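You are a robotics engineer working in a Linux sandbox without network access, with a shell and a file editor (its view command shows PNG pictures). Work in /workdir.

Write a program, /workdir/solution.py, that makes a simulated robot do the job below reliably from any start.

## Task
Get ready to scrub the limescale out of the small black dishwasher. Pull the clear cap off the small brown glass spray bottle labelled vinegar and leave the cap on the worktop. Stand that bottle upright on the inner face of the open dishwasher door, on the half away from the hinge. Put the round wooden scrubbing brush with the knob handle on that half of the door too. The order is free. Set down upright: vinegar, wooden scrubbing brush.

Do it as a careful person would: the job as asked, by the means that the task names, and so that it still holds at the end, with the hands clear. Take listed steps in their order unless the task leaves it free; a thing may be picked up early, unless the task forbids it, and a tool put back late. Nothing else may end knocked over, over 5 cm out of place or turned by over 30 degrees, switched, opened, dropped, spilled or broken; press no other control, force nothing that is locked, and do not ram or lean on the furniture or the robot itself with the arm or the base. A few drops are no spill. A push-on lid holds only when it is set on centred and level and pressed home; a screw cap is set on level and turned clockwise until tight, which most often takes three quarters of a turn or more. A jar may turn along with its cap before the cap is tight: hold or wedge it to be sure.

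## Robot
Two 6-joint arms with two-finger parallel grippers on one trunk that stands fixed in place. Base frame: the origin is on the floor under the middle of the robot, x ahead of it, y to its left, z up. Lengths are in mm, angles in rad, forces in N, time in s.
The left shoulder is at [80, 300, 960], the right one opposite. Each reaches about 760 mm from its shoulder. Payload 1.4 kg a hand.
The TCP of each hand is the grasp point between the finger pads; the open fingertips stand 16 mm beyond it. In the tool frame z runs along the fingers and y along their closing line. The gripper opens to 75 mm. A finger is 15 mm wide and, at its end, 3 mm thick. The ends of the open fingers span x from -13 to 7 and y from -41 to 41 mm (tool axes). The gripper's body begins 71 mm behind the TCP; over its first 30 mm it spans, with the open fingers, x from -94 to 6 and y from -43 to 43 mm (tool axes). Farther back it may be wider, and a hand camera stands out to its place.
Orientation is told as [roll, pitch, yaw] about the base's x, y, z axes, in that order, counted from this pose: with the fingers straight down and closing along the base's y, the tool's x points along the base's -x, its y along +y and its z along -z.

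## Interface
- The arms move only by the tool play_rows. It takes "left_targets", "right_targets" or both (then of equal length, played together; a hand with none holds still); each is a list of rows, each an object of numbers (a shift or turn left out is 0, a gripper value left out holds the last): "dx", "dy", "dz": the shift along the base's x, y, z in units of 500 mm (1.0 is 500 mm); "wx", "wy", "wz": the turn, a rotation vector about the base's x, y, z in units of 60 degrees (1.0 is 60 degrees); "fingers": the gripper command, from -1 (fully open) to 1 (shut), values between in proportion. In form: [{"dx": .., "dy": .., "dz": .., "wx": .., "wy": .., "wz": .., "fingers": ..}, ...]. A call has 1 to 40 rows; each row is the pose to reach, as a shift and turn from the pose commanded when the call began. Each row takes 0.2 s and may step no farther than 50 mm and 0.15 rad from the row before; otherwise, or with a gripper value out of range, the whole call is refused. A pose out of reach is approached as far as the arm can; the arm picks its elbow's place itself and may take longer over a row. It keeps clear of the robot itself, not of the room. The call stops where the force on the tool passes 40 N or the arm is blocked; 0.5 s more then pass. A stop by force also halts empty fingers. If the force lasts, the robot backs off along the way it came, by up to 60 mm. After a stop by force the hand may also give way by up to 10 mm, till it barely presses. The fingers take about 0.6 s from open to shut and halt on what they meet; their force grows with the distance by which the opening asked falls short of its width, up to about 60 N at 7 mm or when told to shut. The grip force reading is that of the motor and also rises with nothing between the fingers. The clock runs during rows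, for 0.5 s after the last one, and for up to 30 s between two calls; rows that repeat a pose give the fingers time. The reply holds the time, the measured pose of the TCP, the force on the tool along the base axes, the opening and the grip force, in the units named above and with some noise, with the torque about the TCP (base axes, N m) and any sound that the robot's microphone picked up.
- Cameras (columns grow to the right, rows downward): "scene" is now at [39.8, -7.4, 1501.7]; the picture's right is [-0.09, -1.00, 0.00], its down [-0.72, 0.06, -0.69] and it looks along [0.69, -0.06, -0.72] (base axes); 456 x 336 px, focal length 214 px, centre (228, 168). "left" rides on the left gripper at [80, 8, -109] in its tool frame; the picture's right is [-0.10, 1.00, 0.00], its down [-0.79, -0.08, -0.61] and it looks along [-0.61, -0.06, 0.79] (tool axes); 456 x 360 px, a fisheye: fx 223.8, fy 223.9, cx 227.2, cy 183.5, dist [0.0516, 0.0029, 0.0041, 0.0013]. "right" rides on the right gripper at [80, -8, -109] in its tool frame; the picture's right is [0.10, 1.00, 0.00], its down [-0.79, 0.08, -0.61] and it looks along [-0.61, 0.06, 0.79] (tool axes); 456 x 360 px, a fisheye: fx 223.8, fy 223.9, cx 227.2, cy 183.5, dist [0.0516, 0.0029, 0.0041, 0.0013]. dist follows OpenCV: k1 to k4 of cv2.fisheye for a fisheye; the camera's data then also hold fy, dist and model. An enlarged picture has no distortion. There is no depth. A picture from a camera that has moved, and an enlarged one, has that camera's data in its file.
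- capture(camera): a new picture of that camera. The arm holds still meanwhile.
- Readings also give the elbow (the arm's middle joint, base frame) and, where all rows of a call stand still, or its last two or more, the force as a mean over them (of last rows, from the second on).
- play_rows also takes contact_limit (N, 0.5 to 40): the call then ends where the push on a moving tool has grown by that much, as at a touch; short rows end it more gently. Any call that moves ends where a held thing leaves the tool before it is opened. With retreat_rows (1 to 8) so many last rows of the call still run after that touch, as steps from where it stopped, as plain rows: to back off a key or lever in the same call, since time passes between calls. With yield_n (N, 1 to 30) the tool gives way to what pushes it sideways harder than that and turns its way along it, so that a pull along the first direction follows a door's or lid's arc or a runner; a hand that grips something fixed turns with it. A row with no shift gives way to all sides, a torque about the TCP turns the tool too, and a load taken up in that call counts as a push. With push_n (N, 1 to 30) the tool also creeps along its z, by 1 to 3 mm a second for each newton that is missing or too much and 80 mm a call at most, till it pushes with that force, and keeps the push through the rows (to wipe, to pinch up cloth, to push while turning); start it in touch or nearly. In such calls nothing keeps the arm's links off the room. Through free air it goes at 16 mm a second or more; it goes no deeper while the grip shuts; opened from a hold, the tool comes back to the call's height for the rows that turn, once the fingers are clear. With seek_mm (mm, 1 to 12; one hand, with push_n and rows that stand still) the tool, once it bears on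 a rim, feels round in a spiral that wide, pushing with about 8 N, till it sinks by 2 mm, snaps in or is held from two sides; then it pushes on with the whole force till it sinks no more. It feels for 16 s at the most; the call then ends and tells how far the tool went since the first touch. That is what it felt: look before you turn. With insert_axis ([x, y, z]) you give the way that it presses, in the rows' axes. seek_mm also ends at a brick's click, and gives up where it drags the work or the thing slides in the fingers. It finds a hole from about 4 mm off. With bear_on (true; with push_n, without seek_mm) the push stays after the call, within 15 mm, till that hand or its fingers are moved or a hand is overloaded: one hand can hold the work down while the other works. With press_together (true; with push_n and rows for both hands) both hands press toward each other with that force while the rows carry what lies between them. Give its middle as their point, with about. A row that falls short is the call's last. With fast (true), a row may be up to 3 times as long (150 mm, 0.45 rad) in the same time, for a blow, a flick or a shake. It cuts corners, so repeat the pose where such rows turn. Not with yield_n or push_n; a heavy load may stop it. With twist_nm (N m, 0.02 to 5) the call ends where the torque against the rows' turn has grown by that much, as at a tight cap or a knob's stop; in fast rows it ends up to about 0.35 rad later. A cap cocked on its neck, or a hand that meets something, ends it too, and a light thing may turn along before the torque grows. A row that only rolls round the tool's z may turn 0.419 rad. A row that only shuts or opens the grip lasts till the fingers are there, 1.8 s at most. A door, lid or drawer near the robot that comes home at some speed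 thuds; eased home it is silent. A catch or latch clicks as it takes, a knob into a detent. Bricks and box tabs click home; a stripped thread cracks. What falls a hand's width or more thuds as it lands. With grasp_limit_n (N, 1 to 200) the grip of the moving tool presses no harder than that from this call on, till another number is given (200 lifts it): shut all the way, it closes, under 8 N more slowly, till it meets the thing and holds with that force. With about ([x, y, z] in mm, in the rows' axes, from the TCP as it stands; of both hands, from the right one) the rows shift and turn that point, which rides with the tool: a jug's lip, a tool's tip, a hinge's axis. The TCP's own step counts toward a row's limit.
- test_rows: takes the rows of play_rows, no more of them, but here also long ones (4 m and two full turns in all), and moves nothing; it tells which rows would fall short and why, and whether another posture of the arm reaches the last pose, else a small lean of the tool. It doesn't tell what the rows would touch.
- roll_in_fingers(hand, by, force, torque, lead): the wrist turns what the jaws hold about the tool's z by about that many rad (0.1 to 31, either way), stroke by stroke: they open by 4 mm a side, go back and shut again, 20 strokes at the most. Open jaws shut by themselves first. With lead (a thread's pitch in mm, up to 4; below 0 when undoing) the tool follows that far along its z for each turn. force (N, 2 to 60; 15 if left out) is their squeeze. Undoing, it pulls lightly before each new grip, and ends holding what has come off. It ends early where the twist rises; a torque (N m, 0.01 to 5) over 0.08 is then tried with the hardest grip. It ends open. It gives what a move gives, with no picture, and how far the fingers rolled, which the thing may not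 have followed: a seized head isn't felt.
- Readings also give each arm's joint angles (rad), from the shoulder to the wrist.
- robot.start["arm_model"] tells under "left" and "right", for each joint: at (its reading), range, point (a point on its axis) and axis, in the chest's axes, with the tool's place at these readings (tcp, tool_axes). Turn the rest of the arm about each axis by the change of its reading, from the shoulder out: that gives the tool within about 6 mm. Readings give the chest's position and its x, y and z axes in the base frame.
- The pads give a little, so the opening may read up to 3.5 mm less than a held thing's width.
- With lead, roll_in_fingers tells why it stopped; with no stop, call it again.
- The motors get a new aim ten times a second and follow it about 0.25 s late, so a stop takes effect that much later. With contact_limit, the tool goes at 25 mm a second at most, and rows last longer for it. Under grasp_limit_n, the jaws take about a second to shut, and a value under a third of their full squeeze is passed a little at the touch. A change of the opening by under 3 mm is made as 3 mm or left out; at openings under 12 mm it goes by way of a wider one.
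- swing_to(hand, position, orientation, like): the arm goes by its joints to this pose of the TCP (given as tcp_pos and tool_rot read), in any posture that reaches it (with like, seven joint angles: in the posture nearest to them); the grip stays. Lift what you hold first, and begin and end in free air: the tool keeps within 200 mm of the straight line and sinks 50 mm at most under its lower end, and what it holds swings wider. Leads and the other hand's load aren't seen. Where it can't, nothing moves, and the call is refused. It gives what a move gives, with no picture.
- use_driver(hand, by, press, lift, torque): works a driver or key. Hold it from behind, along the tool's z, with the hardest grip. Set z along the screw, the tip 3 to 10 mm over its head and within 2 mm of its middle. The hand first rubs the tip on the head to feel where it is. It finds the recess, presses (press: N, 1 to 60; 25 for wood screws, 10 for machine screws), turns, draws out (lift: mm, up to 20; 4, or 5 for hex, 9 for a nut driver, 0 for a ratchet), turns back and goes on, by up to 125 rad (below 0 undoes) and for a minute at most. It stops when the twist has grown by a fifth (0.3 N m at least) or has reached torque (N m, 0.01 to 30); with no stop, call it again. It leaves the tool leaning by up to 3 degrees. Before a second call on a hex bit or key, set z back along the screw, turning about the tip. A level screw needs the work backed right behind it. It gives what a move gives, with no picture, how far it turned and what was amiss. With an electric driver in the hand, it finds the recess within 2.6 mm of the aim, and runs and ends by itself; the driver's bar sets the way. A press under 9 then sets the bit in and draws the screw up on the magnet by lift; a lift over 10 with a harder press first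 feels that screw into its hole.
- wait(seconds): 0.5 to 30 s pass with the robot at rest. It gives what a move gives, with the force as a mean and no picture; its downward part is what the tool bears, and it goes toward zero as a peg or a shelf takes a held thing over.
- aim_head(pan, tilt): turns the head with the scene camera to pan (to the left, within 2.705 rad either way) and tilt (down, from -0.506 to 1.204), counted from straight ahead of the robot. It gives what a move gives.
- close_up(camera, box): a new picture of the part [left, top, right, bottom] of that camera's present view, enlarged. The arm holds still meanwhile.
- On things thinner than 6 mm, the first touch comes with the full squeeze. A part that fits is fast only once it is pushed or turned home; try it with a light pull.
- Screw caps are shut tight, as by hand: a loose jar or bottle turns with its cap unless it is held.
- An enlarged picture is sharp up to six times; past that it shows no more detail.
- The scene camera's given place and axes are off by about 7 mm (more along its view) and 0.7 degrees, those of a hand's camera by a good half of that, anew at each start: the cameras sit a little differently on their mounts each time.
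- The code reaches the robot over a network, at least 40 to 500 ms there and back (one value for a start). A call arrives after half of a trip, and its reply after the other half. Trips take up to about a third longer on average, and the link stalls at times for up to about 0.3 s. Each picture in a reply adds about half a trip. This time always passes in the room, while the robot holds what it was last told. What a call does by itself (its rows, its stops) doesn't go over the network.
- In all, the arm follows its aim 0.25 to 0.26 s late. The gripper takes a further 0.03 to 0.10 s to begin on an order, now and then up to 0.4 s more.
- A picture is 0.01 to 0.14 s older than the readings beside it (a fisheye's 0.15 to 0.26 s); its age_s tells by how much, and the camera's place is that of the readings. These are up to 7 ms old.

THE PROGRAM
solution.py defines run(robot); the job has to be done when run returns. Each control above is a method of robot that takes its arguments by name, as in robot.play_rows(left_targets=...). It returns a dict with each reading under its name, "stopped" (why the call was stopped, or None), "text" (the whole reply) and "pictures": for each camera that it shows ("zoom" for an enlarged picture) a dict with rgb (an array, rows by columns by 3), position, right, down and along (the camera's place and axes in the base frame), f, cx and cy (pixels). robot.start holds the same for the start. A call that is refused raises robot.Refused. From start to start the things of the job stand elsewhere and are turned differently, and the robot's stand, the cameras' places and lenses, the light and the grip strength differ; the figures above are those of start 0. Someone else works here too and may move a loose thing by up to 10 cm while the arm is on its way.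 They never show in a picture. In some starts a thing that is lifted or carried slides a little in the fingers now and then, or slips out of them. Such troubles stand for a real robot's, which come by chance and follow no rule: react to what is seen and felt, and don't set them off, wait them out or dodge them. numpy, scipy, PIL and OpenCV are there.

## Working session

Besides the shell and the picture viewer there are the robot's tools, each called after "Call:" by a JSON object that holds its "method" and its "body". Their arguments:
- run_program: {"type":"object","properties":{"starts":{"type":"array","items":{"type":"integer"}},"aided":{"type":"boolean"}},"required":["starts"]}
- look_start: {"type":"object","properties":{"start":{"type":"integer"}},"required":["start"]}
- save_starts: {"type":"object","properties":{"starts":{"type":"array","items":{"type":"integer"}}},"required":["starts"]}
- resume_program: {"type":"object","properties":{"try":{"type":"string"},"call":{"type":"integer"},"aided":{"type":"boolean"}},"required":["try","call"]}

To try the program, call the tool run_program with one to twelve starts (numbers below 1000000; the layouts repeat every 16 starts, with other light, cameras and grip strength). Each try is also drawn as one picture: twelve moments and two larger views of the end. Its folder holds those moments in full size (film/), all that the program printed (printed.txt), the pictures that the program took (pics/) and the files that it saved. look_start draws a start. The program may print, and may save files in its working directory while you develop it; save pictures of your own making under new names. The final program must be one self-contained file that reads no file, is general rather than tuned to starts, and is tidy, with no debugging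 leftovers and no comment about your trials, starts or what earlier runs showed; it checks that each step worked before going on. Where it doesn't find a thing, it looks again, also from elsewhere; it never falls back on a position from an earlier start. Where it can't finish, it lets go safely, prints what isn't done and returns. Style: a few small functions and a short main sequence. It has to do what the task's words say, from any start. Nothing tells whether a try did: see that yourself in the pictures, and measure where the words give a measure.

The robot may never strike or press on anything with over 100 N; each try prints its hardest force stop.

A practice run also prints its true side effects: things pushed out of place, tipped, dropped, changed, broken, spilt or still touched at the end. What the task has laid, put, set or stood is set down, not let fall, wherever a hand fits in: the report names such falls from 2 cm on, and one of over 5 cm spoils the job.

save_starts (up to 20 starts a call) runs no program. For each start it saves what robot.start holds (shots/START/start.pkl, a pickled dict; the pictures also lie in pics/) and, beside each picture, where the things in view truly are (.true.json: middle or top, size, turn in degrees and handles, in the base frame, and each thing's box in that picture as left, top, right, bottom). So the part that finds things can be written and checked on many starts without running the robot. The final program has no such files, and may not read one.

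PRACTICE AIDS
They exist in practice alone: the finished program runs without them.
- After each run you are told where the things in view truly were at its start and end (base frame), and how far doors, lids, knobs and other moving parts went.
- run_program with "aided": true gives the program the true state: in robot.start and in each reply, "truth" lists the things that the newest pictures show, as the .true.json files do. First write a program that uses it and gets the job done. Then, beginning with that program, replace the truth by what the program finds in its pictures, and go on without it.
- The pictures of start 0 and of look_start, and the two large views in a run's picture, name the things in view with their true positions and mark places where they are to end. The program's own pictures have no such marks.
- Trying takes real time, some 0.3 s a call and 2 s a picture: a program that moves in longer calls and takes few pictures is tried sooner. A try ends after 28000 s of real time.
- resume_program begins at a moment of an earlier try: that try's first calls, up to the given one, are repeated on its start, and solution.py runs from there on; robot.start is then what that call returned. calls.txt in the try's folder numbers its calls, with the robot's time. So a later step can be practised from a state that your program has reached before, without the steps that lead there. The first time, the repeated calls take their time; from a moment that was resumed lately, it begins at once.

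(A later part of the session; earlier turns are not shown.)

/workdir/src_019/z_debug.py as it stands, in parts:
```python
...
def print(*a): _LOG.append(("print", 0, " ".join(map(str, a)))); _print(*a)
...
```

View /workdir/tmp/m.png

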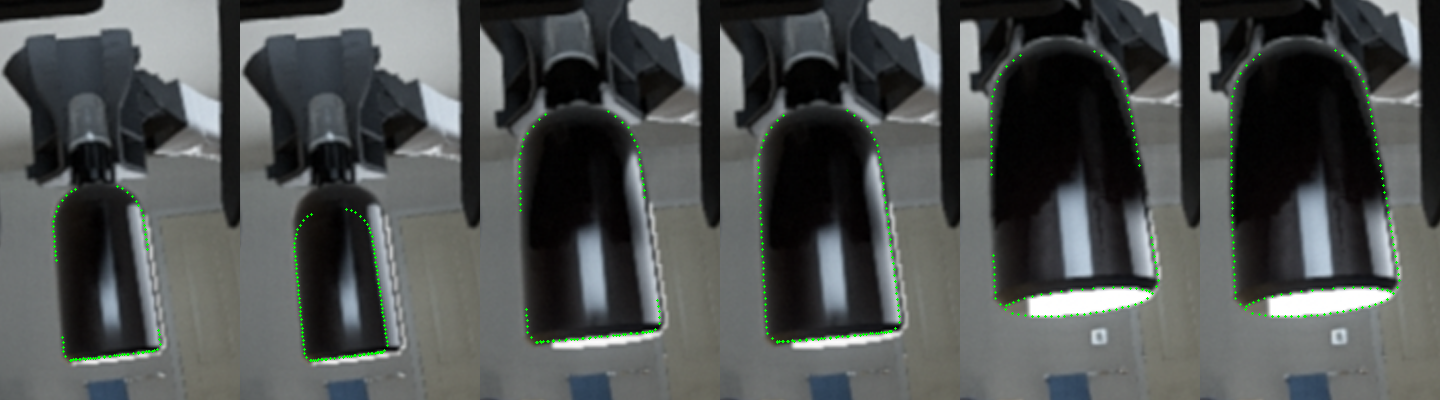

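```bash
cd /workdir && ls && cat src/b_arm.py
```

```text
dbg.py
ed.py
ends.py
ev.py
ev1.py
ev2.py
ev3.py
ev4.py
ev5.py
ev6.py
fit0.py
lib0.py
mk.sh
mkset.py
mkset2.py
mont.py
pics
replay.py
runs
shots
show.py
slides.py
slip.py
solution.py
src
src_008
src_013
src_019
start0
stats.py
t1.py
t2.py
t3.py
t4.py
t5.py
t6.py
tilt.py
tmp
trb.py


# ---------------------------------------------------------------- the head and the arms

class Head:
    """The scene camera."""

    def __init__(self, robot):
        self.robot, self.place = robot, robot.start["pictures"]["scene"]["position"]
        self.error = np.zeros(3)  # of what it places straight ahead

    def look(self, point, radius):
        """Face a point and take a close-up of what lies within radius of it."""
        x, y, z = point - self.place
        self.robot.aim_head(pan=float(np.arctan2(y, x)), tilt=float(min(np.arctan2(-z, np.hypot(x, y)), 1.2)))
        view = self.robot.capture(camera="scene")["pictures"]["scene"]
        size = np.array(view["rgb"].shape[1::-1])
        half = size / size[1] * radius * view["f"] / np.linalg.norm(point - view["position"])
        middle = np.clip(project(view, point), half, size - half)
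        box = [int(v) for v in np.r_[middle - half, middle + half]]
        return self.robot.close_up(camera="scene", box=box)["pictures"]["zoom"]

    def learn(self, seen, found):
        """Take in that what it saw at one place was found by a hand at another."""
        self.error = turn(-azimuth(seen) * UP) @ (seen - found) * [1, 1, 0]

    def corrected(self, seen):
        return seen - 0.8 * turn(azimuth(seen) * UP) @ self.error


def attitude(heading, dip):
    """Tool axes with the closing line level."""
    return Rotation.from_euler("yz", [dip - 90, heading], degrees=True).as_matrix() @ FINGERS_DOWN


def ahead(axes):
    """The level direction in which the fingers point."""
    return unit(axes[:, 2] * [1, 1, 0])


def between(axes, other):
    return Rotation.from_matrix(other @ axes.T).as_rotvec()


def ramp(shift, spin, count):
    """Rows that make this shift and turn in count even steps, then rest."""
    whole = np.r_[np.divide(shift, 500), np.divide(spin, np.pi / 3)]
    return [dict(zip(("dx", "dy", "dz", "wx", "wy", "wz"), (whole * share).tolist()))
            for share in [*np.arange(1, count + 1) / count, 1]]


JOINT_STIFFNESS = np.array([80, 80, 80, 80, 10, 10, 10])  # N m per rad
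PARKED = {"left": (np.array([330, 520, 1150]), attitude(30, 35)),
          "right": (np.array([400, -480, 1130]), attitude(-28, 25))}

# A held thing as it is seen, and the direction that has to point up for it to stand; all in tool axes.
Load = namedtuple("Load", "thing foot axes up")


class Arm:
    """One arm with its gripper and camera. Its moves are reckoned from where it is read to be."""

    def __init__(self, robot, side):
        self.robot, self.side = robot, side
        self.model = {key: np.array(value) for key, value in robot.start["arm_model"][side].items()}
        self.base = self.model["point"][0] + robot.start["chest position"]
        self.mount_error = np.zeros(3)
        self.load = None
        self.note(robot.start)

    def note(self, reply):
        self.place = np.array(reply[self.side + "_tcp_pos"])
        self.axes = Rotation.from_euler("xyz", reply[self.side + "_tool_rot"]).as_matrix() @ FINGERS_DOWN
        self.gap = reply[self.side + "_finger_gap"]
        self.joints = np.array(reply[self.side + "_joint angles"])

    def bearing(self, point):
        return np.degrees(azimuth(point - self.base))

    def reaching(self, place, axes):
        """These tool axes, with the fingers raised as far as it takes to reach place."""
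        while axes[2, 2] < 0:
            wrist = place - axes @ [44, 0, 240] - self.base
            if np.hypot(np.hypot(*wrist[:2]) - 20, wrist[2] - 41) < 508:
                break
            axes = turn(-0.01 * axes[:, 1]) @ axes
        return axes

    def chain(self, joints):
        """For these joint angles: the tool's place and axes, and each joint's lever to the tool and axis."""
        spin, shift, points, axes = LEVEL, np.zeros(3), [], []
        for point, axis, angle in zip(self.model["point"], self.model["axis"], joints - self.model["at"]):
            points.append(spin @ point + shift)
            axes.append(spin @ axis)
            spin = spin @ turn(axis * angle)
            shift = points[-1] - spin @ point
        place = spin @ self.model["tcp"] + shift
        return place, spin @ self.model["tool_axes"].T, place - points, np.array(axes)

    def strained(self, joints, force):
        """The pose to command so that the soft joints, held at these angles, exert just this force."""
        levers, axes = self.chain(joints)[2:]
        return self.chain(joints + np.cross(axes, levers / 1000) @ force / JOINT_STIFFNESS)[:2]

    def play(self, rows, **options):
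        reply = self.robot.play_rows(**{self.side + "_targets": rows}, **options)
        self.note(reply)
        if self.load and self.gap < 8:
            thing, self.load = self.load.thing, None
            raise Trouble(f"the {thing.name} slipped out of the {self.side} hand")
        if reply["stopped"]:
            raise Trouble(f"the {self.side} arm {reply['stopped']}")

    def shift(self, by, spin=(0, 0, 0), step=30):
        self.play(ramp(by, spin, min(38, 1 + int(max(np.linalg.norm(by) / step, np.linalg.norm(spin) / 0.1)))))

    def move(self, place, axes, step=30):
        self.shift(place - self.place, between(self.axes, axes), step)

    def settle(self, place, axes, within=1.2):
        """Move, and make up for the joints' sag and friction; the last bit mostly by turning the wrist."""
        for _ in range(3):
            if np.linalg.norm(place - self.place) > 7 or np.linalg.norm(between(self.axes, axes)) > 0.05:
                self.move(place, axes, step=15)
        for _ in range(7):
            lever, miss = self.chain(self.joints)[2][4], place - self.place
            spin = np.cross(lever, miss) / (lever @ lever)
            if abs(miss @ unit(lever)) > within + 1:
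                self.shift(miss, spin)
            elif np.linalg.norm(np.cross(spin, lever)) > within:
                self.shift(np.cross(spin, lever), spin)

    def rise(self, height):
        if self.place[2] < height:
            place = np.r_[self.place[:2], height]
            self.move(place, self.reaching(place, self.axes), step=15)

    def park(self):
        place, axes = PARKED[self.side]
        if np.linalg.norm(place - self.place) > 30:
            self.rise(place[2] - 30)
            self.move(place, axes)

    def open(self, gap=75):
        self.load = None
        self.play([{"fingers": 1 - min(gap, 75) / 37.5}] * 2)

    def shut(self, force):
        self.play([{"fingers": 1}] * 3, grasp_limit_n=force)

    def release(self, wider=30):
        """Open the fingers and draw them back."""
        self.open(self.gap + wider)
        self.shift(20 * UP - 70 * self.axes[:, 2], step=15)

    def look(self):
        """A picture whose camera stands where it truly is relative to the fingers as read."""
        picture = self.robot.capture(camera=self.side)["pictures"][self.side]
        return dict(picture, position=picture["position"] - self.axes @ self.mount_error)

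    def calibrate(self):
        """Measure the camera's mounting from the open fingers in its picture."""
        self.open()
        fit = match(self.look(), OPEN_FINGERS, self.place, [self.axes], grid([15] * 3, [1.5] * 3),
                    [5, 5, 5, 0.005, 0.005, 0.005])
        if fit.score < CLEAR:
            raise Trouble(f"the {self.side} camera does not show its fingers")
        self.mount_error += (fit.origin - self.place) @ self.axes

    def held(self):
        """Where the held thing was last seen in the hand."""
        return Fit(self.place + self.axes @ self.load.foot, self.axes @ self.load.axes, 0)

    def hold(self, thing, fit, up):
        self.load = Load(thing, (fit.origin - self.place) @ self.axes, self.axes.T @ fit.axes, up @ self.axes)

    def grip_point(self, fit):
        """The point of a thing's axis that lies between the fingers."""
        return fit.origin + fit.axes[:, 2] * ((self.place - fit.origin) @ fit.axes[:, 2])

    def check_load(self):
        """See how far the held thing has slid or swung in the fingers."""
        last = self.held()
        fit = locate(self.look(), self.load.thing, last.origin, last.axes, (8, 30, 15))
        if fit.score > CLEAR:
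            fit = fit._replace(origin=fit.origin + self.grip_point(last) - self.grip_point(fit))
            self.hold(self.load.thing, fit, fit.axes @ last.axes.T @ self.axes @ self.load.up)

    def carry(self, foot, heading):
        """Bring the held thing's foot to a place, upright as far as the reach allows."""
        axes = turn(np.cross(self.axes @ self.load.up, UP)) @ self.axes
        axes = turn(UP * (np.radians(heading) - azimuth(axes[:, 2]))) @ axes
        axes = self.reaching(foot - axes @ self.load.foot, axes)
        self.settle(foot - axes @ self.load.foot, axes, within=7)
```

```bash
cd /workdir && cat src/c_task.py
```

```text
# ---------------------------------------------------------------- grasping, setting down, pulling

# A thing is taken at this height and width, with its axis that far beyond the TCP, give or take the play.
Grip = namedtuple("Grip", "thing least_score standoffs height width beyond play dip opening force")
KNOB = Grip(BRUSH, SURE, (150, 90, 35), height=65, width=30, beyond=2, play=3.5, dip=22, opening=56, force=10)
COLLAR = Grip(CAPPED, CLEAR, (150, 90, 35), height=95, width=22, beyond=3, play=3.5, dip=18, opening=50, force=25)
BODY = Grip(CAPPED, FAINT, (70, 30), height=29, width=43, beyond=5, play=5, dip=15, opening=75, force=60)
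CAP_WALL = Grip(CAPPED, FAINT, (55, 25), height=120, width=20, beyond=3, play=3.5, dip=42, opening=42, force=25)


def close_in(arm, foot, grip, axes):
    """Bring the open fingers round an upright thing, looking anew at each standoff; give its last fit."""
    def aim(fit):
        return fit.origin + fit.axes[:, 2] * grip.height - grip.beyond * axes[:, 2]

    fit, doubt = Fit(foot, LEVEL, 0), 60
    for back, near in [(back, 0) for back in grip.standoffs] + [(0, grip.play * k) for k in (1, 1.3, 1.8, 2.4)]:
        target, span = aim(fit), max(0.75 * back, 20)
        arm.settle(target - back * ahead(axes) + back / 5 * UP, axes, within=1.2 + back / 15)
        fit = locate(arm.look(), grip.thing, fit.origin, fit.axes, (span, min(span, 55), span))
        if fit.score < grip.least_score or np.linalg.norm((aim(fit) - target)[:2]) > doubt:
            raise Trouble(f"the {grip.thing.name} is not where the {arm.side} hand expected it")
        if np.linalg.norm(aim(fit) - arm.place) < near:
            return fit
        axes, doubt = turn(ahead(axes) * -(axes[:, 1] @ fit.axes[:, 2])) @ axes, 25
    raise Trouble(f"the {arm.side} hand does not come to rest at the {grip.thing.name}")


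def grasp(arm, foot, grip, axes):
    """Take hold of a thing, or else draw the hand back."""
    try:
        arm.open(grip.opening)
        fit = close_in(arm, foot, grip, axes)
        arm.hold(grip.thing, fit, unit(UP + fit.axes[:, 2]))
        arm.shut(grip.force)
        if abs(arm.gap - grip.width) > 4:
            raise Trouble(f"the {arm.side} hand has a bad hold of the {grip.thing.name}")
    except Trouble:
        arm.release(12)
        raise


def touch_down(arm, level):
    """Lower the load in small steps till it stops sinking, and ease off; tell whether it rests at level."""
    heights = [arm.place[2]]
    while len(heights) < (5 if heights[0] - heights[-1] > 6 else 9) or heights[-4] - heights[-1] > 3:
        if arm.held().origin[2] < level - 40:
            return False
        arm.shift(-4 * UP)
        heights.append(arm.place[2])
    arm.shift(8 * UP)
    for _ in range(3):
        if arm.place[2] > heights[-1] + 2.5:
            arm.shift(-3 * UP)
    return arm.held().origin[2] < level + 40


def set_down(arm, spot, heading, over):
    """Carry the load that far over a spot, lower it till it stands there, and take the hand away."""
    arm.rise(spot[2] + over + (arm.place - arm.held().origin)[2])
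    for height in (over, 52):
        arm.check_load()
        arm.carry(spot + height * UP, heading)
    if not touch_down(arm, spot[2]):
        raise Trouble(f"the {arm.load.thing.name} found no footing")
    arm.release()
    arm.park()


def pull_apart(robot, left, right):
    """Draw the hands apart along the bottle's axis, harder and harder; tell whether something gave."""
    pulls = [(arm, arm.joints, sign * arm.held().axes[:, 2]) for arm, sign in ((left, -1), (right, 1))]
    parted = right.place[2] - left.place[2] + 40
    for force in range(0, 38, 2):
        rows = {}
        for arm, joints, way in pulls:
            (place, axes), (next_place, next_axes) = (arm.strained(joints, way * f) for f in (force, force + 2))
            rows[arm.side + "_targets"] = ramp(next_place - place, between(axes, next_axes), 1)
        reply = robot.play_rows(**rows)
        left.note(reply)
        right.note(reply)
        if reply["stopped"] or right.place[2] - left.place[2] > parted:
            break
    return right.place[2] - left.place[2] > parted


def clear_heading(arm, foot, others):
    """The heading nearest to straight out at which the hand passes the other things."""
    backs = np.arange(0, 281, 20)
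    widths = np.minimum(32 + 0.4 * backs, 58) + 23

    def worth(heading):
        hand = foot - np.outer(backs, ahead(attitude(heading, 0)))
        room = min([25] + [(np.linalg.norm(hand - other, axis=1) - widths).min() for other in others])
        return room - 0.3 * abs(heading - arm.bearing(foot))

    return max(arm.bearing(foot) + np.arange(-40, 41, 5), key=worth)


def standing(picture, things, middle, span, least):
    """The feet of those things that the picture shows upright on a level surface, within span of middle."""
    offsets, slack = grid([span, span, 0], [3, 3, 1]), [10, 10, 0, 0, 0, 0]
    fits = {thing: match(picture, thing.shape, middle, [LEVEL], offsets, slack) for thing in things}
    return {thing: fit.origin for thing, fit in fits.items() if fit.score > least}


# ---------------------------------------------------------------- the job

WORKTOP_VIEW = np.array([640.0, -220.0, WORKTOP_Z])  # the middles of the areas that are searched
DOOR_VIEW = np.array([600.0, 220.0, DOOR_Z])
MEETING = np.array([280.0, -25.0, 1035.0])  # in free air between the arms
# Near the door's free edge, so that the left hand's camera hangs clear beyond it.
DOOR_SPOTS = {"right": [-12, -62, 0], "left": [-18, 55, 0]}
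GOALS = {CAP: "the cap pulled off and left on the worktop",
         BOTTLE: "the vinegar bottle upright on the outer half of the door",
         BRUSH: "the scrubbing brush upright on the outer half of the door"}


class Job:
    """The job's state and steps. Each step can be begun anew after a trouble."""

    def __init__(self, robot):
        self.robot, self.head = robot, Head(robot)
        self.left, self.right = Arm(robot, "left"), Arm(robot, "right")
        self.door, self.cap_grip = None, CAP_WALL
        self.vacated = []  # the places on the worktop that things were taken from, with the hand's heading
        self.spots = {}  # where each thing was put
        self.undone = set(GOALS)

    def advance(self):
        """Take the step that follows from what the hands hold."""
        in_left, in_right = (arm.load and arm.load.thing for arm in (self.left, self.right))
        if not self.door:
            self.get_ready()
        elif in_right is BRUSH:
            self.stand_on_door(self.right)
        elif in_right is CAP:
            self.put(self.right, *self.vacated[0], 160)
        elif in_left is BOTTLE:
            self.stand_on_door(self.left)
        elif in_left is CAPPED:
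            self.uncap()
        elif in_right is CAPPED:
            self.hand_over()
        else:
            self.review()
            if self.wanted():
                self.pick_nearest()

    def wanted(self):
        """The things that are still to be fetched from the worktop."""
        return [thing for goal, thing in ((BOTTLE, CAPPED), (BRUSH, BRUSH)) if goal in self.undone]

    def get_ready(self):
        """Raise the arms out of the head's view, and measure their cameras and the door."""
        for arm in (self.right, self.left):
            arm.move(np.array([240, arm.place[1], arm.place[2] + 20]), arm.axes)
            arm.rise(1030)
            arm.move(*PARKED[arm.side])
            arm.calibrate()
        for picture in self.views(self.left, DOOR_VIEW):
            door = match(picture, DOOR, DOOR_VIEW - [70, 0, 0], [LEVEL], grid([180, 200, 0], [4, 4, 1]),
                         [10, 10, 0, 0, 0, 0.03])
            if door.score > CLEAR:
                self.door = door
                return
        raise Trouble("the open door is not to be seen")

    def views(self, arm, middle):
        """Pictures of a surface: by the head, then by the arm's camera from two sides."""
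        yield self.head.look(middle + 40 * UP, 270)
        for side in (-20, 20):
            axes = attitude(arm.bearing(middle) + side, 50)
            arm.move(middle * [1, 1, 0] + 1130 * UP - 260 * ahead(axes), axes)
            picture = arm.look()
            arm.park()
            yield picture

    def search(self):
        """Where the wanted things stand on the worktop."""
        for picture in self.views(self.right, WORKTOP_VIEW):
            feet = standing(picture, self.wanted(), WORKTOP_VIEW, 260, SURE)
            if feet:
                return feet
        raise Trouble("nothing that is still wanted is seen standing on the worktop")

    def pick_nearest(self):
        """Lift the nearer of the things with the right hand."""
        arm, feet = self.right, self.search()
        thing = min(feet, key=lambda thing: np.linalg.norm(feet[thing] - arm.base))
        foot, grip = feet.pop(thing), KNOB if thing is BRUSH else COLLAR
        grip = grip._replace(standoffs=np.minimum(grip.standoffs, np.hypot(*(foot - arm.base)[:2]) - 300))
        heading = clear_heading(arm, foot, feet.values())
        axes = arm.reaching(foot + (grip.height + 20) * UP, attitude(heading, grip.dip))
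        for height in (220, grip.height + 30):
            arm.move(foot + height * UP - grip.standoffs[0] * ahead(axes), axes)
        now = standing(self.head.look(foot + 50 * UP, 200), [thing], foot, 120, SURE).get(thing)
        if now is not None and np.linalg.norm(now - foot) > 15:
            raise Trouble(f"the {thing.name} has been moved")
        grasp(arm, foot, grip, axes)
        if now is not None:
            self.head.learn(now, arm.grip_point(arm.held()))
        self.vacated.append((foot, heading))
        arm.shift(70 * UP - 5 * ahead(axes), -0.08 * axes[:, 1], step=15)

    def hand_over(self):
        """Pass the bottle from the right hand to the left."""
        self.right.rise(1120)
        self.left.move(MEETING + [0, 170, 70], attitude(-85, BODY.dip))
        self.right.check_load()
        self.right.carry(MEETING, 90)
        grasp(self.left, self.right.held().origin, BODY, attitude(-90, BODY.dip))
        self.right.release(12)

    def uncap(self):
        """Pull the cap off the bottle in the left hand."""
        left, right = self.left, self.right
        left.carry(MEETING, -90)
        grasp(right, left.held().origin, self.cap_grip, attitude(90, CAP_WALL.dip))
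        parted = pull_apart(self.robot, left, right)
        if left.gap < BODY.width - 10:
            left.open()
            raise Trouble("the bottle came along with its cap")
        if not parted or right.gap < CAP_WALL.width - 5:
            right.release(12)
            self.cap_grip = self.cap_grip._replace(force=self.cap_grip.force + 10)
            raise Trouble("the cap did not come off")
        left.load = left.load._replace(thing=BOTTLE)
        right.load = right.load._replace(thing=CAP, foot=right.load.foot + right.load.axes[:, 2] * CAP_PROFILE[0][1])
        right.shift(20 * UP - 70 * ahead(right.axes))
        left.carry(MEETING, -90)

    def put(self, arm, spot, heading, over):
        """Set the load on a spot that the head has seen; a second try goes a little less far."""
        thing = arm.load.thing
        self.spots[thing] = spot - 12 * (thing in self.spots) * ahead(attitude(heading, 0))
        set_down(arm, self.head.corrected(self.spots[thing]), heading, over)

    def stand_on_door(self, arm):
        spot = self.door.origin + self.door.axes @ DOOR_SPOTS[arm.side]
        if arm is self.left:
            self.put(arm, spot, 0, 160)
        else:
            self.put(arm, spot, arm.bearing(spot), 75)

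    def review(self):
        """With the hands clear, see which things stand where they were put."""
        self.right.park()
        self.left.park()
        self.undone = set(GOALS)
        for thing, spot in self.spots.items():
            self.undone -= set(standing(self.head.look(spot + 40 * UP, 150), [thing], spot, 36, CLEAR))

    def give_up(self):
        """Set down what the hands still hold, and draw them back."""
        if self.right.load:
            set_down(self.right, *self.vacated[-1], 160)
        self.right.park()
        if self.left.load:
            self.stand_on_door(self.left)
        self.review()


def run(robot):
    job, troubles = Job(robot), 0
    while job.wanted() and troubles < 10:
        try:
            if troubles < 7:
                job.advance()
            else:
                job.give_up()
                break
        except (Trouble, robot.Refused) as trouble:
            print(f"Trouble: {trouble}")
            troubles += 1
    for thing in job.undone:
        print(f"Not done: {GOALS[thing]}")
```

```bash
cd /workdir && cat src/a_vision.py; cat src/z_debug.py; cat dbg.py; cat tmp/q.py; cat show.py
```

```text
"""Uncap the vinegar mister and stand it and the scrubbing brush on the open dishwasher door.

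Things are found by fitting their known outlines to the edges in a picture: roughly with the
head camera, then with a hand's camera relative to its own fingers. The right hand fetches both
things. The left hand takes the bottle over, holds it while the right pulls the cap, and sets it
down. Lengths are in mm; headings and dips (fingers below the horizontal) are in degrees.
"""
from collections import namedtuple

import cv2
import numpy as np
from scipy.optimize import least_squares
from scipy.spatial.distance import cdist
from scipy.spatial.transform import Rotation

UP = np.array([0.0, 0.0, 1.0])
LEVEL = np.eye(3)
FINGERS_DOWN = np.diag([-1.0, 1.0, -1.0])
WORKTOP_Z, DOOR_Z = 860.0, 1008.0

Fit = namedtuple("Fit", "origin axes score")
SURE, CLEAR, FAINT = 0.62, 0.5, 0.35  # the least scores in a wide search, near an expected place, and in a hand


class Trouble(Exception):
    """A step did not work."""


# ---------------------------------------------------------------- geometry and outlines

def unit(v):
    return v / np.linalg.norm(v, axis=-1, keepdims=True)


def turn(vector):
    return Rotation.from_rotvec(vector).as_matrix()


def azimuth(vector):
    return np.arctan2(vector[1], vector[0])


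def circle(angles):
    return np.c_[np.cos(angles), np.sin(angles), 0 * angles]


def grid(spans, steps):
    """All offsets within +-spans, at the given steps."""
    ticks = [np.arange(-(span // step), span // step + 1) * step for span, step in zip(spans, steps)]
    return np.stack(np.meshgrid(*ticks, indexing="ij"), -1).reshape(-1, 3).astype(float)


def silhouette(profile, eye):
    """Points and tangents of the outline of a turned solid [(radius, height)], seen from eye."""
    ring = circle(np.linspace(0, 2 * np.pi, 48, endpoint=False))
    rays = np.array([radius * ring + height * UP for radius, height in profile]) - eye
    view = unit(rays[[0, -1]].mean((0, 1)))
    side = unit(np.cross(view, UP))
    plane = np.array([side, np.cross(side, view)])
    depth = rays @ view
    scale = 8 * depth.mean()
    flat = rays @ plane.T / depth[..., None] * scale
    corner = flat.min((0, 1)) - 2
    pixels = np.round(flat - corner).astype(np.int32)
    mask = np.zeros(pixels.max((0, 1))[::-1] + 3, np.uint8)
    for rings in zip(pixels, pixels[1:]):
        cv2.fillConvexPoly(mask, cv2.convexHull(np.vstack(rings)), 1)
    line = cv2.findContours(mask, cv2.RETR_EXTERNAL, cv2.CHAIN_APPROX_NONE)[0][0][:, 0] + corner
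    tangents = (np.roll(line, -6, 0) - np.roll(line, 6, 0))[::20] @ plane
    depths = depth.ravel()[cdist(line[::20], flat.reshape(-1, 2)).argmin(1)]
    return eye + (view + line[::20] @ plane / scale) * depths[:, None], unit(tangents)


def turned(*profiles):
    """The shape (eye -> outline) of turned solids on one axis."""
    return lambda eye: [np.vstack(part) for part in zip(*(silhouette(p, eye) for p in profiles))]


def bottle_shape(*profiles):
    """A turned shape without the stretch that a pale label covers, and with the near rim of its base."""
    def shape(eye):
        points, tangents = turned(*profiles)(eye)
        bare = (points[:, 2] < 11) | (points[:, 2] > 52)
        rim = circle(azimuth(eye) + np.linspace(-1.2, 1.2, 20))
        return np.r_[points[bare], profiles[0][0][0] * rim], np.r_[tangents[bare], np.cross(UP, rim)]
    return shape


def wire(step, *lines):
    """The shape (eye -> outline) of fixed polylines."""
    rows = []
    for line in map(np.array, lines):
        for a, b in zip(line, line[1:]):
            count = max(1, round(np.linalg.norm(b - a) / step))
            rows += [(a + (b - a) * (i + 0.5) / count, unit(b - a)) for i in range(count)]
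    return lambda eye: np.array(rows).swapaxes(0, 1)


def rounded(x, y, half_x, half_y, radius):
    """A level rounded rectangle."""
    line = [(x + sx * (half_x - radius) + radius * np.cos(a), y + sy * (half_y - radius) + radius * np.sin(a), 0)
            for k, (sx, sy) in enumerate([(1, 1), (-1, 1), (-1, -1), (1, -1)])
            for a in np.linspace(k, k + 1, 7) * np.pi / 2]
    return line + line[:1]


FINGER = np.array([(5.7, 59.5, -45.4), (6.2, 48.7, -19.8), (5.9, 45.2, -10.6), (6.4, 40, 16),
                   (5.7, 37.6, 16), (-4.9, 37.7, 16.7), (-17.9, 37.7, 2.7), (-38.9, 39.1, -21.1)])
OPEN_FINGERS = wire(2.5, FINGER, FINGER * [1, -1, 1])
# The door's edge and window, about the middle of the flat part of its outer half.
DOOR = wire(10, rounded(70, -3, 189, 166, 50), rounded(119, -33, 60, 60, 48))

BOTTLE_PROFILE = [(20, 0), (22.5, 3), (22.5, 66), (20.5, 73), (15.5, 79.5), (8.8, 83.5), (8.8, 87.3),
                  (11.5, 87.3), (11.5, 102), (7.3, 104), (7.3, 111.5), (5.7, 112), (5.7, 127)]
CAP_PROFILE = [(10.6, 104), (10.2, 106), (9.4, 131), (8, 133)]
BRUSH_PROFILE = [(21, 24), (22.5, 27.5), (22, 37), (10.7, 48), (10.2, 61), (15.3, 81.5), (12, 91.5), (7, 94)]

Thing = namedtuple("Thing", "name shape height")
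BOTTLE = Thing("bottle", bottle_shape(BOTTLE_PROFILE), 127)
CAPPED = Thing("capped bottle", bottle_shape(BOTTLE_PROFILE, CAP_PROFILE), 133)
BRUSH = Thing("brush", turned(BRUSH_PROFILE), 94)
CAP = Thing("cap", turned([(r, h - 104) for r, h in CAP_PROFILE]), 29)


# ---------------------------------------------------------------- fitting outlines to pictures

def camera_axes(picture):
    return np.c_[picture["right"], picture["down"], picture["along"]]


def project(picture, points):
    local = (points - picture["position"]) @ camera_axes(picture)
    if "dist" in picture:
        off_axis = np.linalg.norm(local[..., :2], axis=-1) + 1e-9
        angle = np.arctan2(off_axis, local[..., 2])
        scale = angle * np.polyval([*picture["dist"][::-1], 1], angle ** 2) / off_axis
    else:
        scale = 1 / local[..., 2]
    focal = [picture["f"], picture.get("fy", picture["f"])]
    return local[..., :2] * scale[..., None] * focal + [picture["cx"], picture["cy"]]


def sample(image, pixels, border=cv2.BORDER_CONSTANT):
    return cv2.remap(image, np.float32(pixels - 0.5), None, cv2.INTER_LINEAR, borderMode=border)


def colours(picture, blur):
    lab = cv2.cvtColor(np.float32(picture["rgb"]) / 255, cv2.COLOR_RGB2Lab)
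    return cv2.GaussianBlur(lab * np.float32([1, 1.5, 1.5]), (0, 0), blur)


def edge_field(picture, blur):
    """Each pixel's edge direction as a doubled angle, of length near 1 on a clear edge."""
    lab = colours(picture, blur)
    gx, gy = (cv2.Sobel(lab, cv2.CV_32F, *order, scale=blur / 8) for order in ((1, 0), (0, 1)))
    xx, yy, xy = ((a * b).sum(2) for a, b in ((gx, gx), (gy, gy), (gx, gy)))
    return np.dstack([xx - yy, 2 * xy]) / (xx + yy + 1)[..., None]


def outline(picture, shape, origin, axes):
    """A placed shape's outline points, and their normals in the picture."""
    points, tangents = shape((picture["position"] - origin) @ axes)
    points = origin + points @ axes.T
    along = unit(project(picture, points + tangents @ axes.T) - project(picture, points))
    return points, along[:, ::-1] * [1, -1]


def agreement(picture, field, shape, origin, axes, offsets):
    """How well the outline lies on the picture's edges (up to 1) at each offset."""
    points, normals = outline(picture, shape, origin, axes)
    doubled = np.c_[normals[:, 0] ** 2 - normals[:, 1] ** 2, 2 * normals.prod(1)]
    return np.concatenate([np.einsum("ijk,jk->i", sample(field, project(picture, points + part[:, None])), doubled)
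                           for part in np.array_split(offsets, len(offsets) // 1000 + 1)]) / len(points)


def refine(picture, shape, origin, axes, slack):
    """Pull the outline onto the nearest edges; slack is the play in x, y, z (mm) and about them (rad)."""
    lab, total = colours(picture, 0.7), np.zeros(6)
    for width in (5, 4, 3, 2, 2):
        points, normals = outline(picture, shape, origin, axes)
        across = np.arange(-width, width + 0.1, 0.2)
        lines = project(picture, points)[:, None] + normals[:, None] * across[:, None]
        inner, outer = (sample(lab, lines + s * normals[:, None], cv2.BORDER_REPLICATE) for s in (-0.8, 0.8))
        contrast = np.linalg.norm(outer - inner, axis=-1) * np.exp(-0.3 * (across / width) ** 2)
        edges = lines[np.arange(len(lines)), contrast.argmax(1)]
        weight = np.minimum(contrast.max(1) / 6, 1) * ((edges > 2) & (edges + 2 < lab.shape[1::-1])).all(1)
        middle = points.mean(0)

        def moved(x, p):
            return (p - middle) @ turn((x * slack)[3:]).T + middle + (x * slack)[:3]

        def misfit(x):
            gap = ((project(picture, moved(x, points)) - edges) * normals).sum(1)
            return np.r_[2 * weight * gap / np.hypot(1, 2.5 * gap / width), total + x]

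        x = least_squares(misfit, np.zeros(6), max_nfev=8).x
        origin, axes, total = moved(x, origin), turn((x * slack)[3:]) @ axes, total + x
    return Fit(origin, axes, agreement(picture, edge_field(picture, 1), shape, origin, axes, np.zeros((1, 3)))[0])


def match(picture, shape, origin, attitudes, offsets, slack):
    """The best fit of a shape, searched over the given attitudes and offsets from origin."""
    field, fits = edge_field(picture, 1.6), []
    scores = np.array([agreement(picture, field, shape, origin, axes, offsets) for axes in attitudes])
    for _ in range(3):
        i, j = np.unravel_index(scores.argmax(), scores.shape)
        fits.append(refine(picture, shape, origin + offsets[j], attitudes[i], slack))
        scores[:, np.linalg.norm(offsets - offsets[j], axis=1) < 15] -= 1
    return max(fits, key=lambda fit: fit.score)


def locate(picture, thing, foot, axes, span, lean=8):
    """A thing's place and lean, searched within span (across, up, along the view) of where it is expected."""
    ray = foot + axes[:, 2] * thing.height / 2 - picture["position"]
    view, side = unit(ray), unit(np.cross(ray, UP))
    step = 2.5 * np.linalg.norm(ray) / picture["f"]
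    offsets = grid(span, [step, step, np.linalg.norm(ray) / 25]) @ [side, np.cross(side, view), view]
    attitudes = [turn(view * angle) @ axes for angle in np.radians(np.arange(-lean, lean + 1, 4))]
    return match(picture, thing.shape, foot, attitudes, offsets, [10, 10, 10, 0.005 * lean, 0.005 * lean, 0])


# DEBUG
import pickle as _pk, traceback as _tb
_run, _match, _LOG = run, match, []
class _Spy:
    def __init__(s, r): s._r = r; s.start = r.start; s.Refused = r.Refused; s.n = 0; s.k = 0
    def __getattr__(s, name):
        def f(**k):
            s.n += 1
            r = getattr(s._r, name)(**k)
            for p in r["pictures"].values(): p["call"] = s.n; p["k"] = s.k; s.k += 1
            _LOG.append(("call", s.n, name, k, {a: b for a, b in r.items() if a != "pictures"}, [x.name for x in _tb.extract_stack()[:-1]]))
            return r
        return f
def match(picture, shape, origin, attitudes, offsets, slack):
    fit = _match(picture, shape, origin, attitudes, offsets, slack)
    name = [k for k, v in globals().items() if v is shape or (isinstance(v, Thing) and v.shape is shape)][0]
    _LOG.append(("fit", picture.get("call", 0), name, {a: b for a, b in picture.items() if a != "rgb"}, tuple(fit), origin))
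    return fit
_print = print
def print(*a): _LOG.append(("print", 0, " ".join(map(str, a)))); _print(*a)
def run(robot):
    try: _run(_Spy(robot))
    except Trouble as e: print("TROUBLE", e)
    finally: _pk.dump(_LOG, open("log.pkl", "wb"))
import numpy as np,cv2,pickle,json,glob,time
from mont import mont
from lib0 import loadpic,tool_axes
exec(open('/workdir/src/a_vision.py').read())
np.set_printoptions(precision=1,suppress=True,linewidth=200)
def draw(c,shape,fit,k=1,im=None):
    if im is None: im=cv2.resize(np.ascontiguousarray(c['rgb'][...,::-1]),None,fx=k,fy=k,interpolation=cv2.INTER_CUBIC)
    for u in project(c,outline(c,shape,fit[0],fit[1])[0]): cv2.circle(im,(int(u[0]*k),int(u[1]*k)),1,(0,255,0),-1)
    return im
def truth(s): return {t['name']:t for t in json.load(open(f'/workdir/shots/{s%16}/pics/000_scene.true.json'))['things']}
import sys; sys.path.insert(0,'.')
from dbg import *
fs=sorted(glob.glob('runs/020_start1613/pics/*.png'))
k=[i for i,f in enumerate(fs) if 'left' in f and i<45][-1]
ims=[]; fit=Fit(np.array([280,-15,1020.]),LEVEL,0)
for i,f in enumerate(fs[k:k+7]):
    c=loadpic(f[:-4]) if not f.endswith('x') else 0
    if i:
        fit=locate(c,CAPPED,fit.origin,fit.axes,(41,41,41) if i==1 else (20,20,20)); print(f[-13:],c['position'],fit.origin+fit.axes[:,2]*120,np.degrees(fit.axes[:2,2]),round(fit.score,2))
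    im=draw(c,CAPPED.shape,fit) if i else c['rgb'][...,::-1]
    ims.append(np.ascontiguousarray(im[::-1,::-1][50:,135:325]))
cv2.imwrite('tmp/m.png',np.hstack(ims))
# show.py RUN [from to] [f]: log listing ; writes tmp/m.png with fits when 'p' given
import sys, os
from dbg import *
def rundir(a): return f'/workdir/runs/{a}' if os.path.isdir(f'/workdir/runs/{a}') else sorted(glob.glob(f'/workdir/runs/{a}*'))[-1]
def tr(r):
    return {t['name']:t for t in r.get('truth',[])}
NAMES={'CAPPED':'vinegar mister','BOTTLE':'vinegar mister','BRUSH':'wooden scrubbing brush','CAP':'vinegar mister cap'}
def pic(d,e):
    c=dict(e[3]); c['rgb']=cv2.imread(sorted(f for f in glob.glob(f'{d}/pics/*.png') if '/000_' not in f)[c['k']])[...,::-1].copy(); return c
if __name__=='__main__':
    d=rundir(sys.argv[1]); mode=sys.argv[2]; lo,hi=(int(sys.argv[3]),int(sys.argv[4])) if len(sys.argv)>3 else (0,9999)
    L=pickle.load(open(d+'/log.pkl','rb')); T={}; ims=[]
    for e in L:
        if e[0]=='call': T.update(tr(e[4])); n=e[1]
        if not lo<=n<=hi: continue
        if e[0]=='print': print('   PRINT',n,e[2])
        if e[0]=='call' and 'c' in mode and e[2] in('play_rows','wait'):
            r=e[4]; s=f"{e[1]} {[x for x in e[5] if x not in ('play','shift','move','settle')][-1][:7]}"
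            for h in ('left','right'):
                if h+'_targets' in e[3] or e[2]=='wait':
                    row=e[3].get(h+'_targets',[{}])[-1]
                    f=lambda v,p=1:','.join(f'{x:.{p}f}' for x in v)
                    s+=f" {h[0].upper()} d{f([row.get(k,0)*500 for k in ('dx','dy','dz')],0)} p{f(r[h+'_tcp_pos'])} r{f(np.degrees(r[h+'_tool_rot']))} F{f(r.get(h+'_mean force',r[h+'_ft_force']))} g{r[h+'_finger_gap']}"
            print(s,r['stopped'] or '',*[k[:30]+str(v)[:70] for k,v in r.items() if 'reach' in k or 'sound' in k or 'hear' in k])
        if e[0]=='fit':
            o,ax,sc=e[4]; t=T.get(NAMES.get(e[2]))
            if 'f' in mode: print('  FIT',e[1],e[2],'hand' if 'dist' in e[3] else 'head',o,'d',o-e[5],'lean',np.degrees(ax[:2,2]),round(sc,2),*(('true',t['centre'][:2]+t['foot_top_z'][:1],t['tilt']) if t else ()))
            if 'p' in mode:
                c=pic(d,e); sh=globals()[e[2]]; im=draw(c,getattr(sh,'shape',sh),e[4])
                if 'dist' in c: im=np.ascontiguousarray(im[::-1,::-1])
                cv2.putText(im,f'{e[1]} {sc:.2f}',(5,20),0,.6,(0,255,255),2); ims.append(im)
    if ims: mont('tmp/m.png',ims,4 if len(ims)<=12 else 6,1 if len(ims)<=12 else .7)
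```

```bash
cd /workdir && sed -i 's/loadpic(f\[:-4\]) if not f.endswith(.x.) else 0/loadpic(f)/' tmp/q.py && python3 tmp/q.py; sed -n 110,165p runs/020_start1613/calls.txt | cut -c1-200; ls runs/020_start1613
```

```text
142_right.png [ 290.9 -216.4 1177.4] [ 291.1  -19.4 1125.7] [ 1.6 -4.9] 0.74
145_right.png [ 302.  -179.3 1147.2] [ 293.1  -17.5 1125.9] [ 2.  -4.4] 0.72
155_right.png [ 298.8 -153.2 1135.7] [ 295.3   -9.9 1120.6] [ 3.5 -6. ] 0.73
165_right.png [ 300.  -146.1 1129.7] [ 297.7   -1.8 1115.5] [ 5.1 -7.3] 0.72
175_right.png [ 303.3 -137.9 1124.7] [ 300.9    6.9 1110. ] [ 6.7 -8.7] 0.71
187_right.png [ 303.3 -137.5 1124.6] [ 300.8    7.2 1109.8] [ 6.6 -8.8] 0.71
110 161.3 s play_rows
111 161.4 s capture
112 163.6 s play_rows
113 164.7 s play_rows
114 166.8 s play_rows
115 168.2 s play_rows
116 169.5 s play_rows
117 171.3 s play_rows
118 171.5 s capture
119 174.2 s play_rows
120 175.2 s play_rows
121 175.3 s capture
122 177.0 s play_rows
123 178.1 s play_rows
124 179.1 s play_rows
125 180.2 s play_rows
126 181.2 s play_rows
127 182.2 s play_rows
128 183.3 s play_rows
129 184.4 s play_rows
130 184.5 s capture
131 186.1 s play_rows
132 187.1 s play_rows
133 188.2 s play_rows
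134 189.2 s play_rows
135 190.2 s play_rows
136 191.3 s play_rows
137 192.3 s play_rows
138 193.4 s play_rows
139 193.5 s capture
140 195.1 s play_rows
141 196.2 s play_rows
142 197.2 s play_rows
143 198.2 s play_rows
144 199.3 s play_rows
145 200.3 s play_rows
146 201.4 s play_rows
147 202.3 s play_rows
148 202.4 s capture
149 203.8 s play_rows
150 204.7 s play_rows
151 205.5 s play_rows
152 206.4 s play_rows
153 207.2 s play_rows
154 208.1 s play_rows
155 209.0 s play_rows
156 209.8 s play_rows
157 210.6 s play_rows
158 211.5 s play_rows
159 211.6 s capture
160 213.1 s play_rows
161 215.2 s play_rows
162 216.9 s play_rows
163 218.8 s play_rows
164 220.4 s play_rows
165 220.6 s capture
calls.txt
film
film.png
pics
printed.txt
solution.py
```

View /workdir/tmp/m.png

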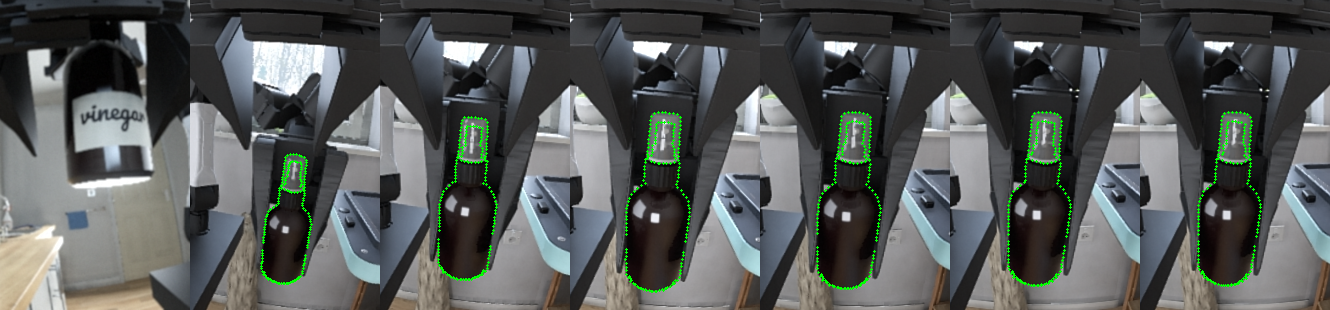

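```bash
cd /workdir && ls runs/020_start1613/film; cat runs/020_start1613/printed.txt; cp solution.py tmp/sol_keep.py; cat > solution.py <<'E'
import numpy as np, pickle
def run(robot):
    s=robot.start
    print(s["text"][:1500])
    robot.aim_head(pan=-0.05,tilt=1.0)
    v=robot.capture(camera="scene")
    print(v.get("truth"))
    robot.close_up(camera="scene",box=[128,93,328,243])
    robot.capture(camera="left"); robot.capture(camera="right")
E
```

```text
00_0s.png
01_28s.png
02_57s.png
03_78s.png
04_100s.png
05_149s.png
06_208s.png
07_288s.png
08_398s.png
09_466s.png
10_546s.png
11_562s.png
Trouble: the right hand does not come to rest at the capped bottle
Trouble: the right hand does not come to rest at the capped bottle
Trouble: the right hand does not come to rest at the capped bottle
Trouble: the right hand does not come to rest at the capped bottle
Trouble: the right hand does not come to rest at the capped bottle
Trouble: the right hand does not come to rest at the capped bottle
Trouble: the right hand does not come to rest at the capped bottle
Not done: the vinegar bottle upright on the outer half of the door
Not done: the cap pulled off and left on the worktop
```

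Call:
{"method": "resume_program", "body": {"try": "020_start1613", "call": 139, "aided": true}}

```text
start 1613: the program ran to its end; ended at 196 s after 5 calls; force stops 0; side effects: mister is still touched; picture: runs/022_start1613/film.png
truly, at the start (base frame, mm): vinegar mister middle [567.0, -274.0, 915.0], turned 101.0 degrees; open dishwasher door top [506.0, 201.0, 1008.0], turned 0.0 degrees; wooden scrubbing brush middle [550.0, -200.0, 907.0], turned 0.0 degrees; dishwasher door middle [581.0, 201.0, 987.0], turned to 89.0 degrees (shut 0.0, open 89.0); herbs jar clip middle [762.0, 416.0, 787.0], turned to -0.0 degrees (shut 0.0, open 80.0); turmeric jar clip middle [766.0, 493.0, 787.0], turned to -0.0 degrees (shut 0.0, open 80.0); top kitchen unit drawer middle [773.0, -375.0, 733.0], slid to 0.0 (shut 0.0, open 655.0); chilli jar clip middle [769.0, 303.0, 787.0], turned to -0.0 degrees (shut 0.0, open 80.0); herbs jar lid middle [800.0, 429.0, 809.0], turned to -0.0 degrees (shut 0.0, open 150.0); chilli jar lid middle [800.0, 329.0, 809.0], turned to -0.0 degrees (shut 0.0, open 150.0); herbs jar middle [796.0, 428.0, 766.0], turned -70.0 degrees; turmeric jar lid middle [801.0, 513.0, 809.0], turned to -0.0 degrees (shut 0.0, open 150.0); chilli jar middle [796.0, 327.0, 766.0], turned -50.0 degrees; pepper jar clip middle [768.0, 209.0, 787.0], turned to -0.0 degrees (shut 0.0, open 80.0); turmeric jar middle [797.0, 511.0, 766.0], turned -60.0 degrees
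truly, at the end (base frame, mm): vinegar mister middle [293.0, 11.0, 1056.0], turned -171.0 degrees; wooden scrubbing brush middle [493.0, 137.0, 1055.0], turned 49.0 degrees; vinegar mister button middle [296.0, 3.0, 1121.0], slid to -0.0 (shut 0.0, open 4.0); vinegar mister cap middle [295.0, 3.0, 1118.0], turned -171.0 degrees; dishwasher door middle [581.0, 201.0, 987.0], turned to 89.0 degrees (shut 0.0, open 89.0)
truly, parts that move: dishwasher door turns from 0 (shut) to 89 (open) degrees: 89 at the start, 89 to 89 on the way, 89 at the end; herbs jar clip turns from 0 (shut) to 80 (open) degrees: -0 at the start, -0 to -0 on the way, -0 at the end; turmeric jar clip turns from 0 (shut) to 80 (open) degrees: -0 at the start, -0 to -0 on the way, -0 at the end; top kitchen unit drawer slides from 0 (shut) to 655 (open) mm: 0 at the start, 0 to 0 on the way, 0 at the end; chilli jar clip turns from 0 (shut) to 80 (open) degrees: -0 at the start, -0 to -0 on the way, -0 at the end; herbs jar lid turns from 0 (shut) to 150 (open) degrees: -0 at the start, -0 to -0 on the way, -0 at the end; chilli jar lid turns from 0 (shut) to 150 (open) degrees: -0 at the start, -0 to -0 on the way, -0 at the end; turmeric jar lid turns from 0 (shut) to 150 (open) degrees: -0 at the start, -0 to -0 on the way, -0 at the end
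taken
[{'name': 'vinegar mister', 'centre': [293.0, 11.0, 1056.0], 'size': [46.0, 46.0, 111.0], 'yaw': -171.0, 'tilt': 8, 'foot_top_z': [997.0, 1114.0]}, {'name': 'wooden scrubbing brush', 'centre': [493.0, 137.0, 1055.0], 'size': [49.0, 48.0, 94.0], 'yaw': 49.0, 'tilt': 1, 'foot_top_z': [1007.0, 1103.0]}, {'name': 'vinegar mister button', 'centre': [296.0, 3.0, 1121.0], 'handles': [[296.0, 2.0, 1126.0]], 'moves': 'slides', 'axis': [-0.05, 0.13, -0.99], 'now': -0.0, 'shut_open': [0.0, 4.0]}, {'name': 'vinegar mister cap', 'centre': [296.0, 3.0, 1118.0], 'size': [22.0, 22.0, 29.0], 'yaw': -171.0, 'tilt': 8, 'foot_top_z': [1102.0, 1134.0]}, {'name': 'dishwasher door', 'centre': [581.0, 201.0, 987.0], 'handles': [[414.0, 206.0, 939.0]], 'moves': 'turns', 'axis': [0.0, -1.0, 0.0], 'pivot': [758.0, 201.0, 982.0], 'now': 89.0, 'shut_open': [0.0, 89.0]}]
```

```bash
cd /workdir && ls runs/022_start1613/pics runs/022_start1613/film; python3 -c "
import cv2,glob,numpy as np
fs=[f for f in sorted(glob.glob('runs/022_start1613/pics/*.png'))][-3:]+sorted(glob.glob('runs/022_start1613/film/*.png'))[-1:]
print(fs)
ims=[cv2.imread(f) for f in fs]
ims=[cv2.resize(i,(640,480)) for i in ims]
ims[1]=ims[1][::-1,::-1];ims[2]=ims[2][::-1,::-1]
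cv2.imwrite('tmp/m.png',np.vstack([np.hstack(ims[:2]),np.hstack(ims[2:])]))"
```

```text
runs/022_start1613/film:
00_0s.png
01_20s.png
02_31s.png
03_52s.png
04_68s.png
05_78s.png
06_97s.png
07_109s.png
08_133s.png
09_157s.png
10_177s.png
11_196s.png

runs/022_start1613/pics:
167_right.json
167_right.png
169_scene.json
169_scene.png
170_zoom.json
170_zoom.png
171_left.json
171_left.png
172_right.json
172_right.png
['runs/022_start1613/pics/170_zoom.png', 'runs/022_start1613/pics/171_left.png', 'runs/022_start1613/pics/172_right.png', 'runs/022_start1613/film/11_196s.png']
```

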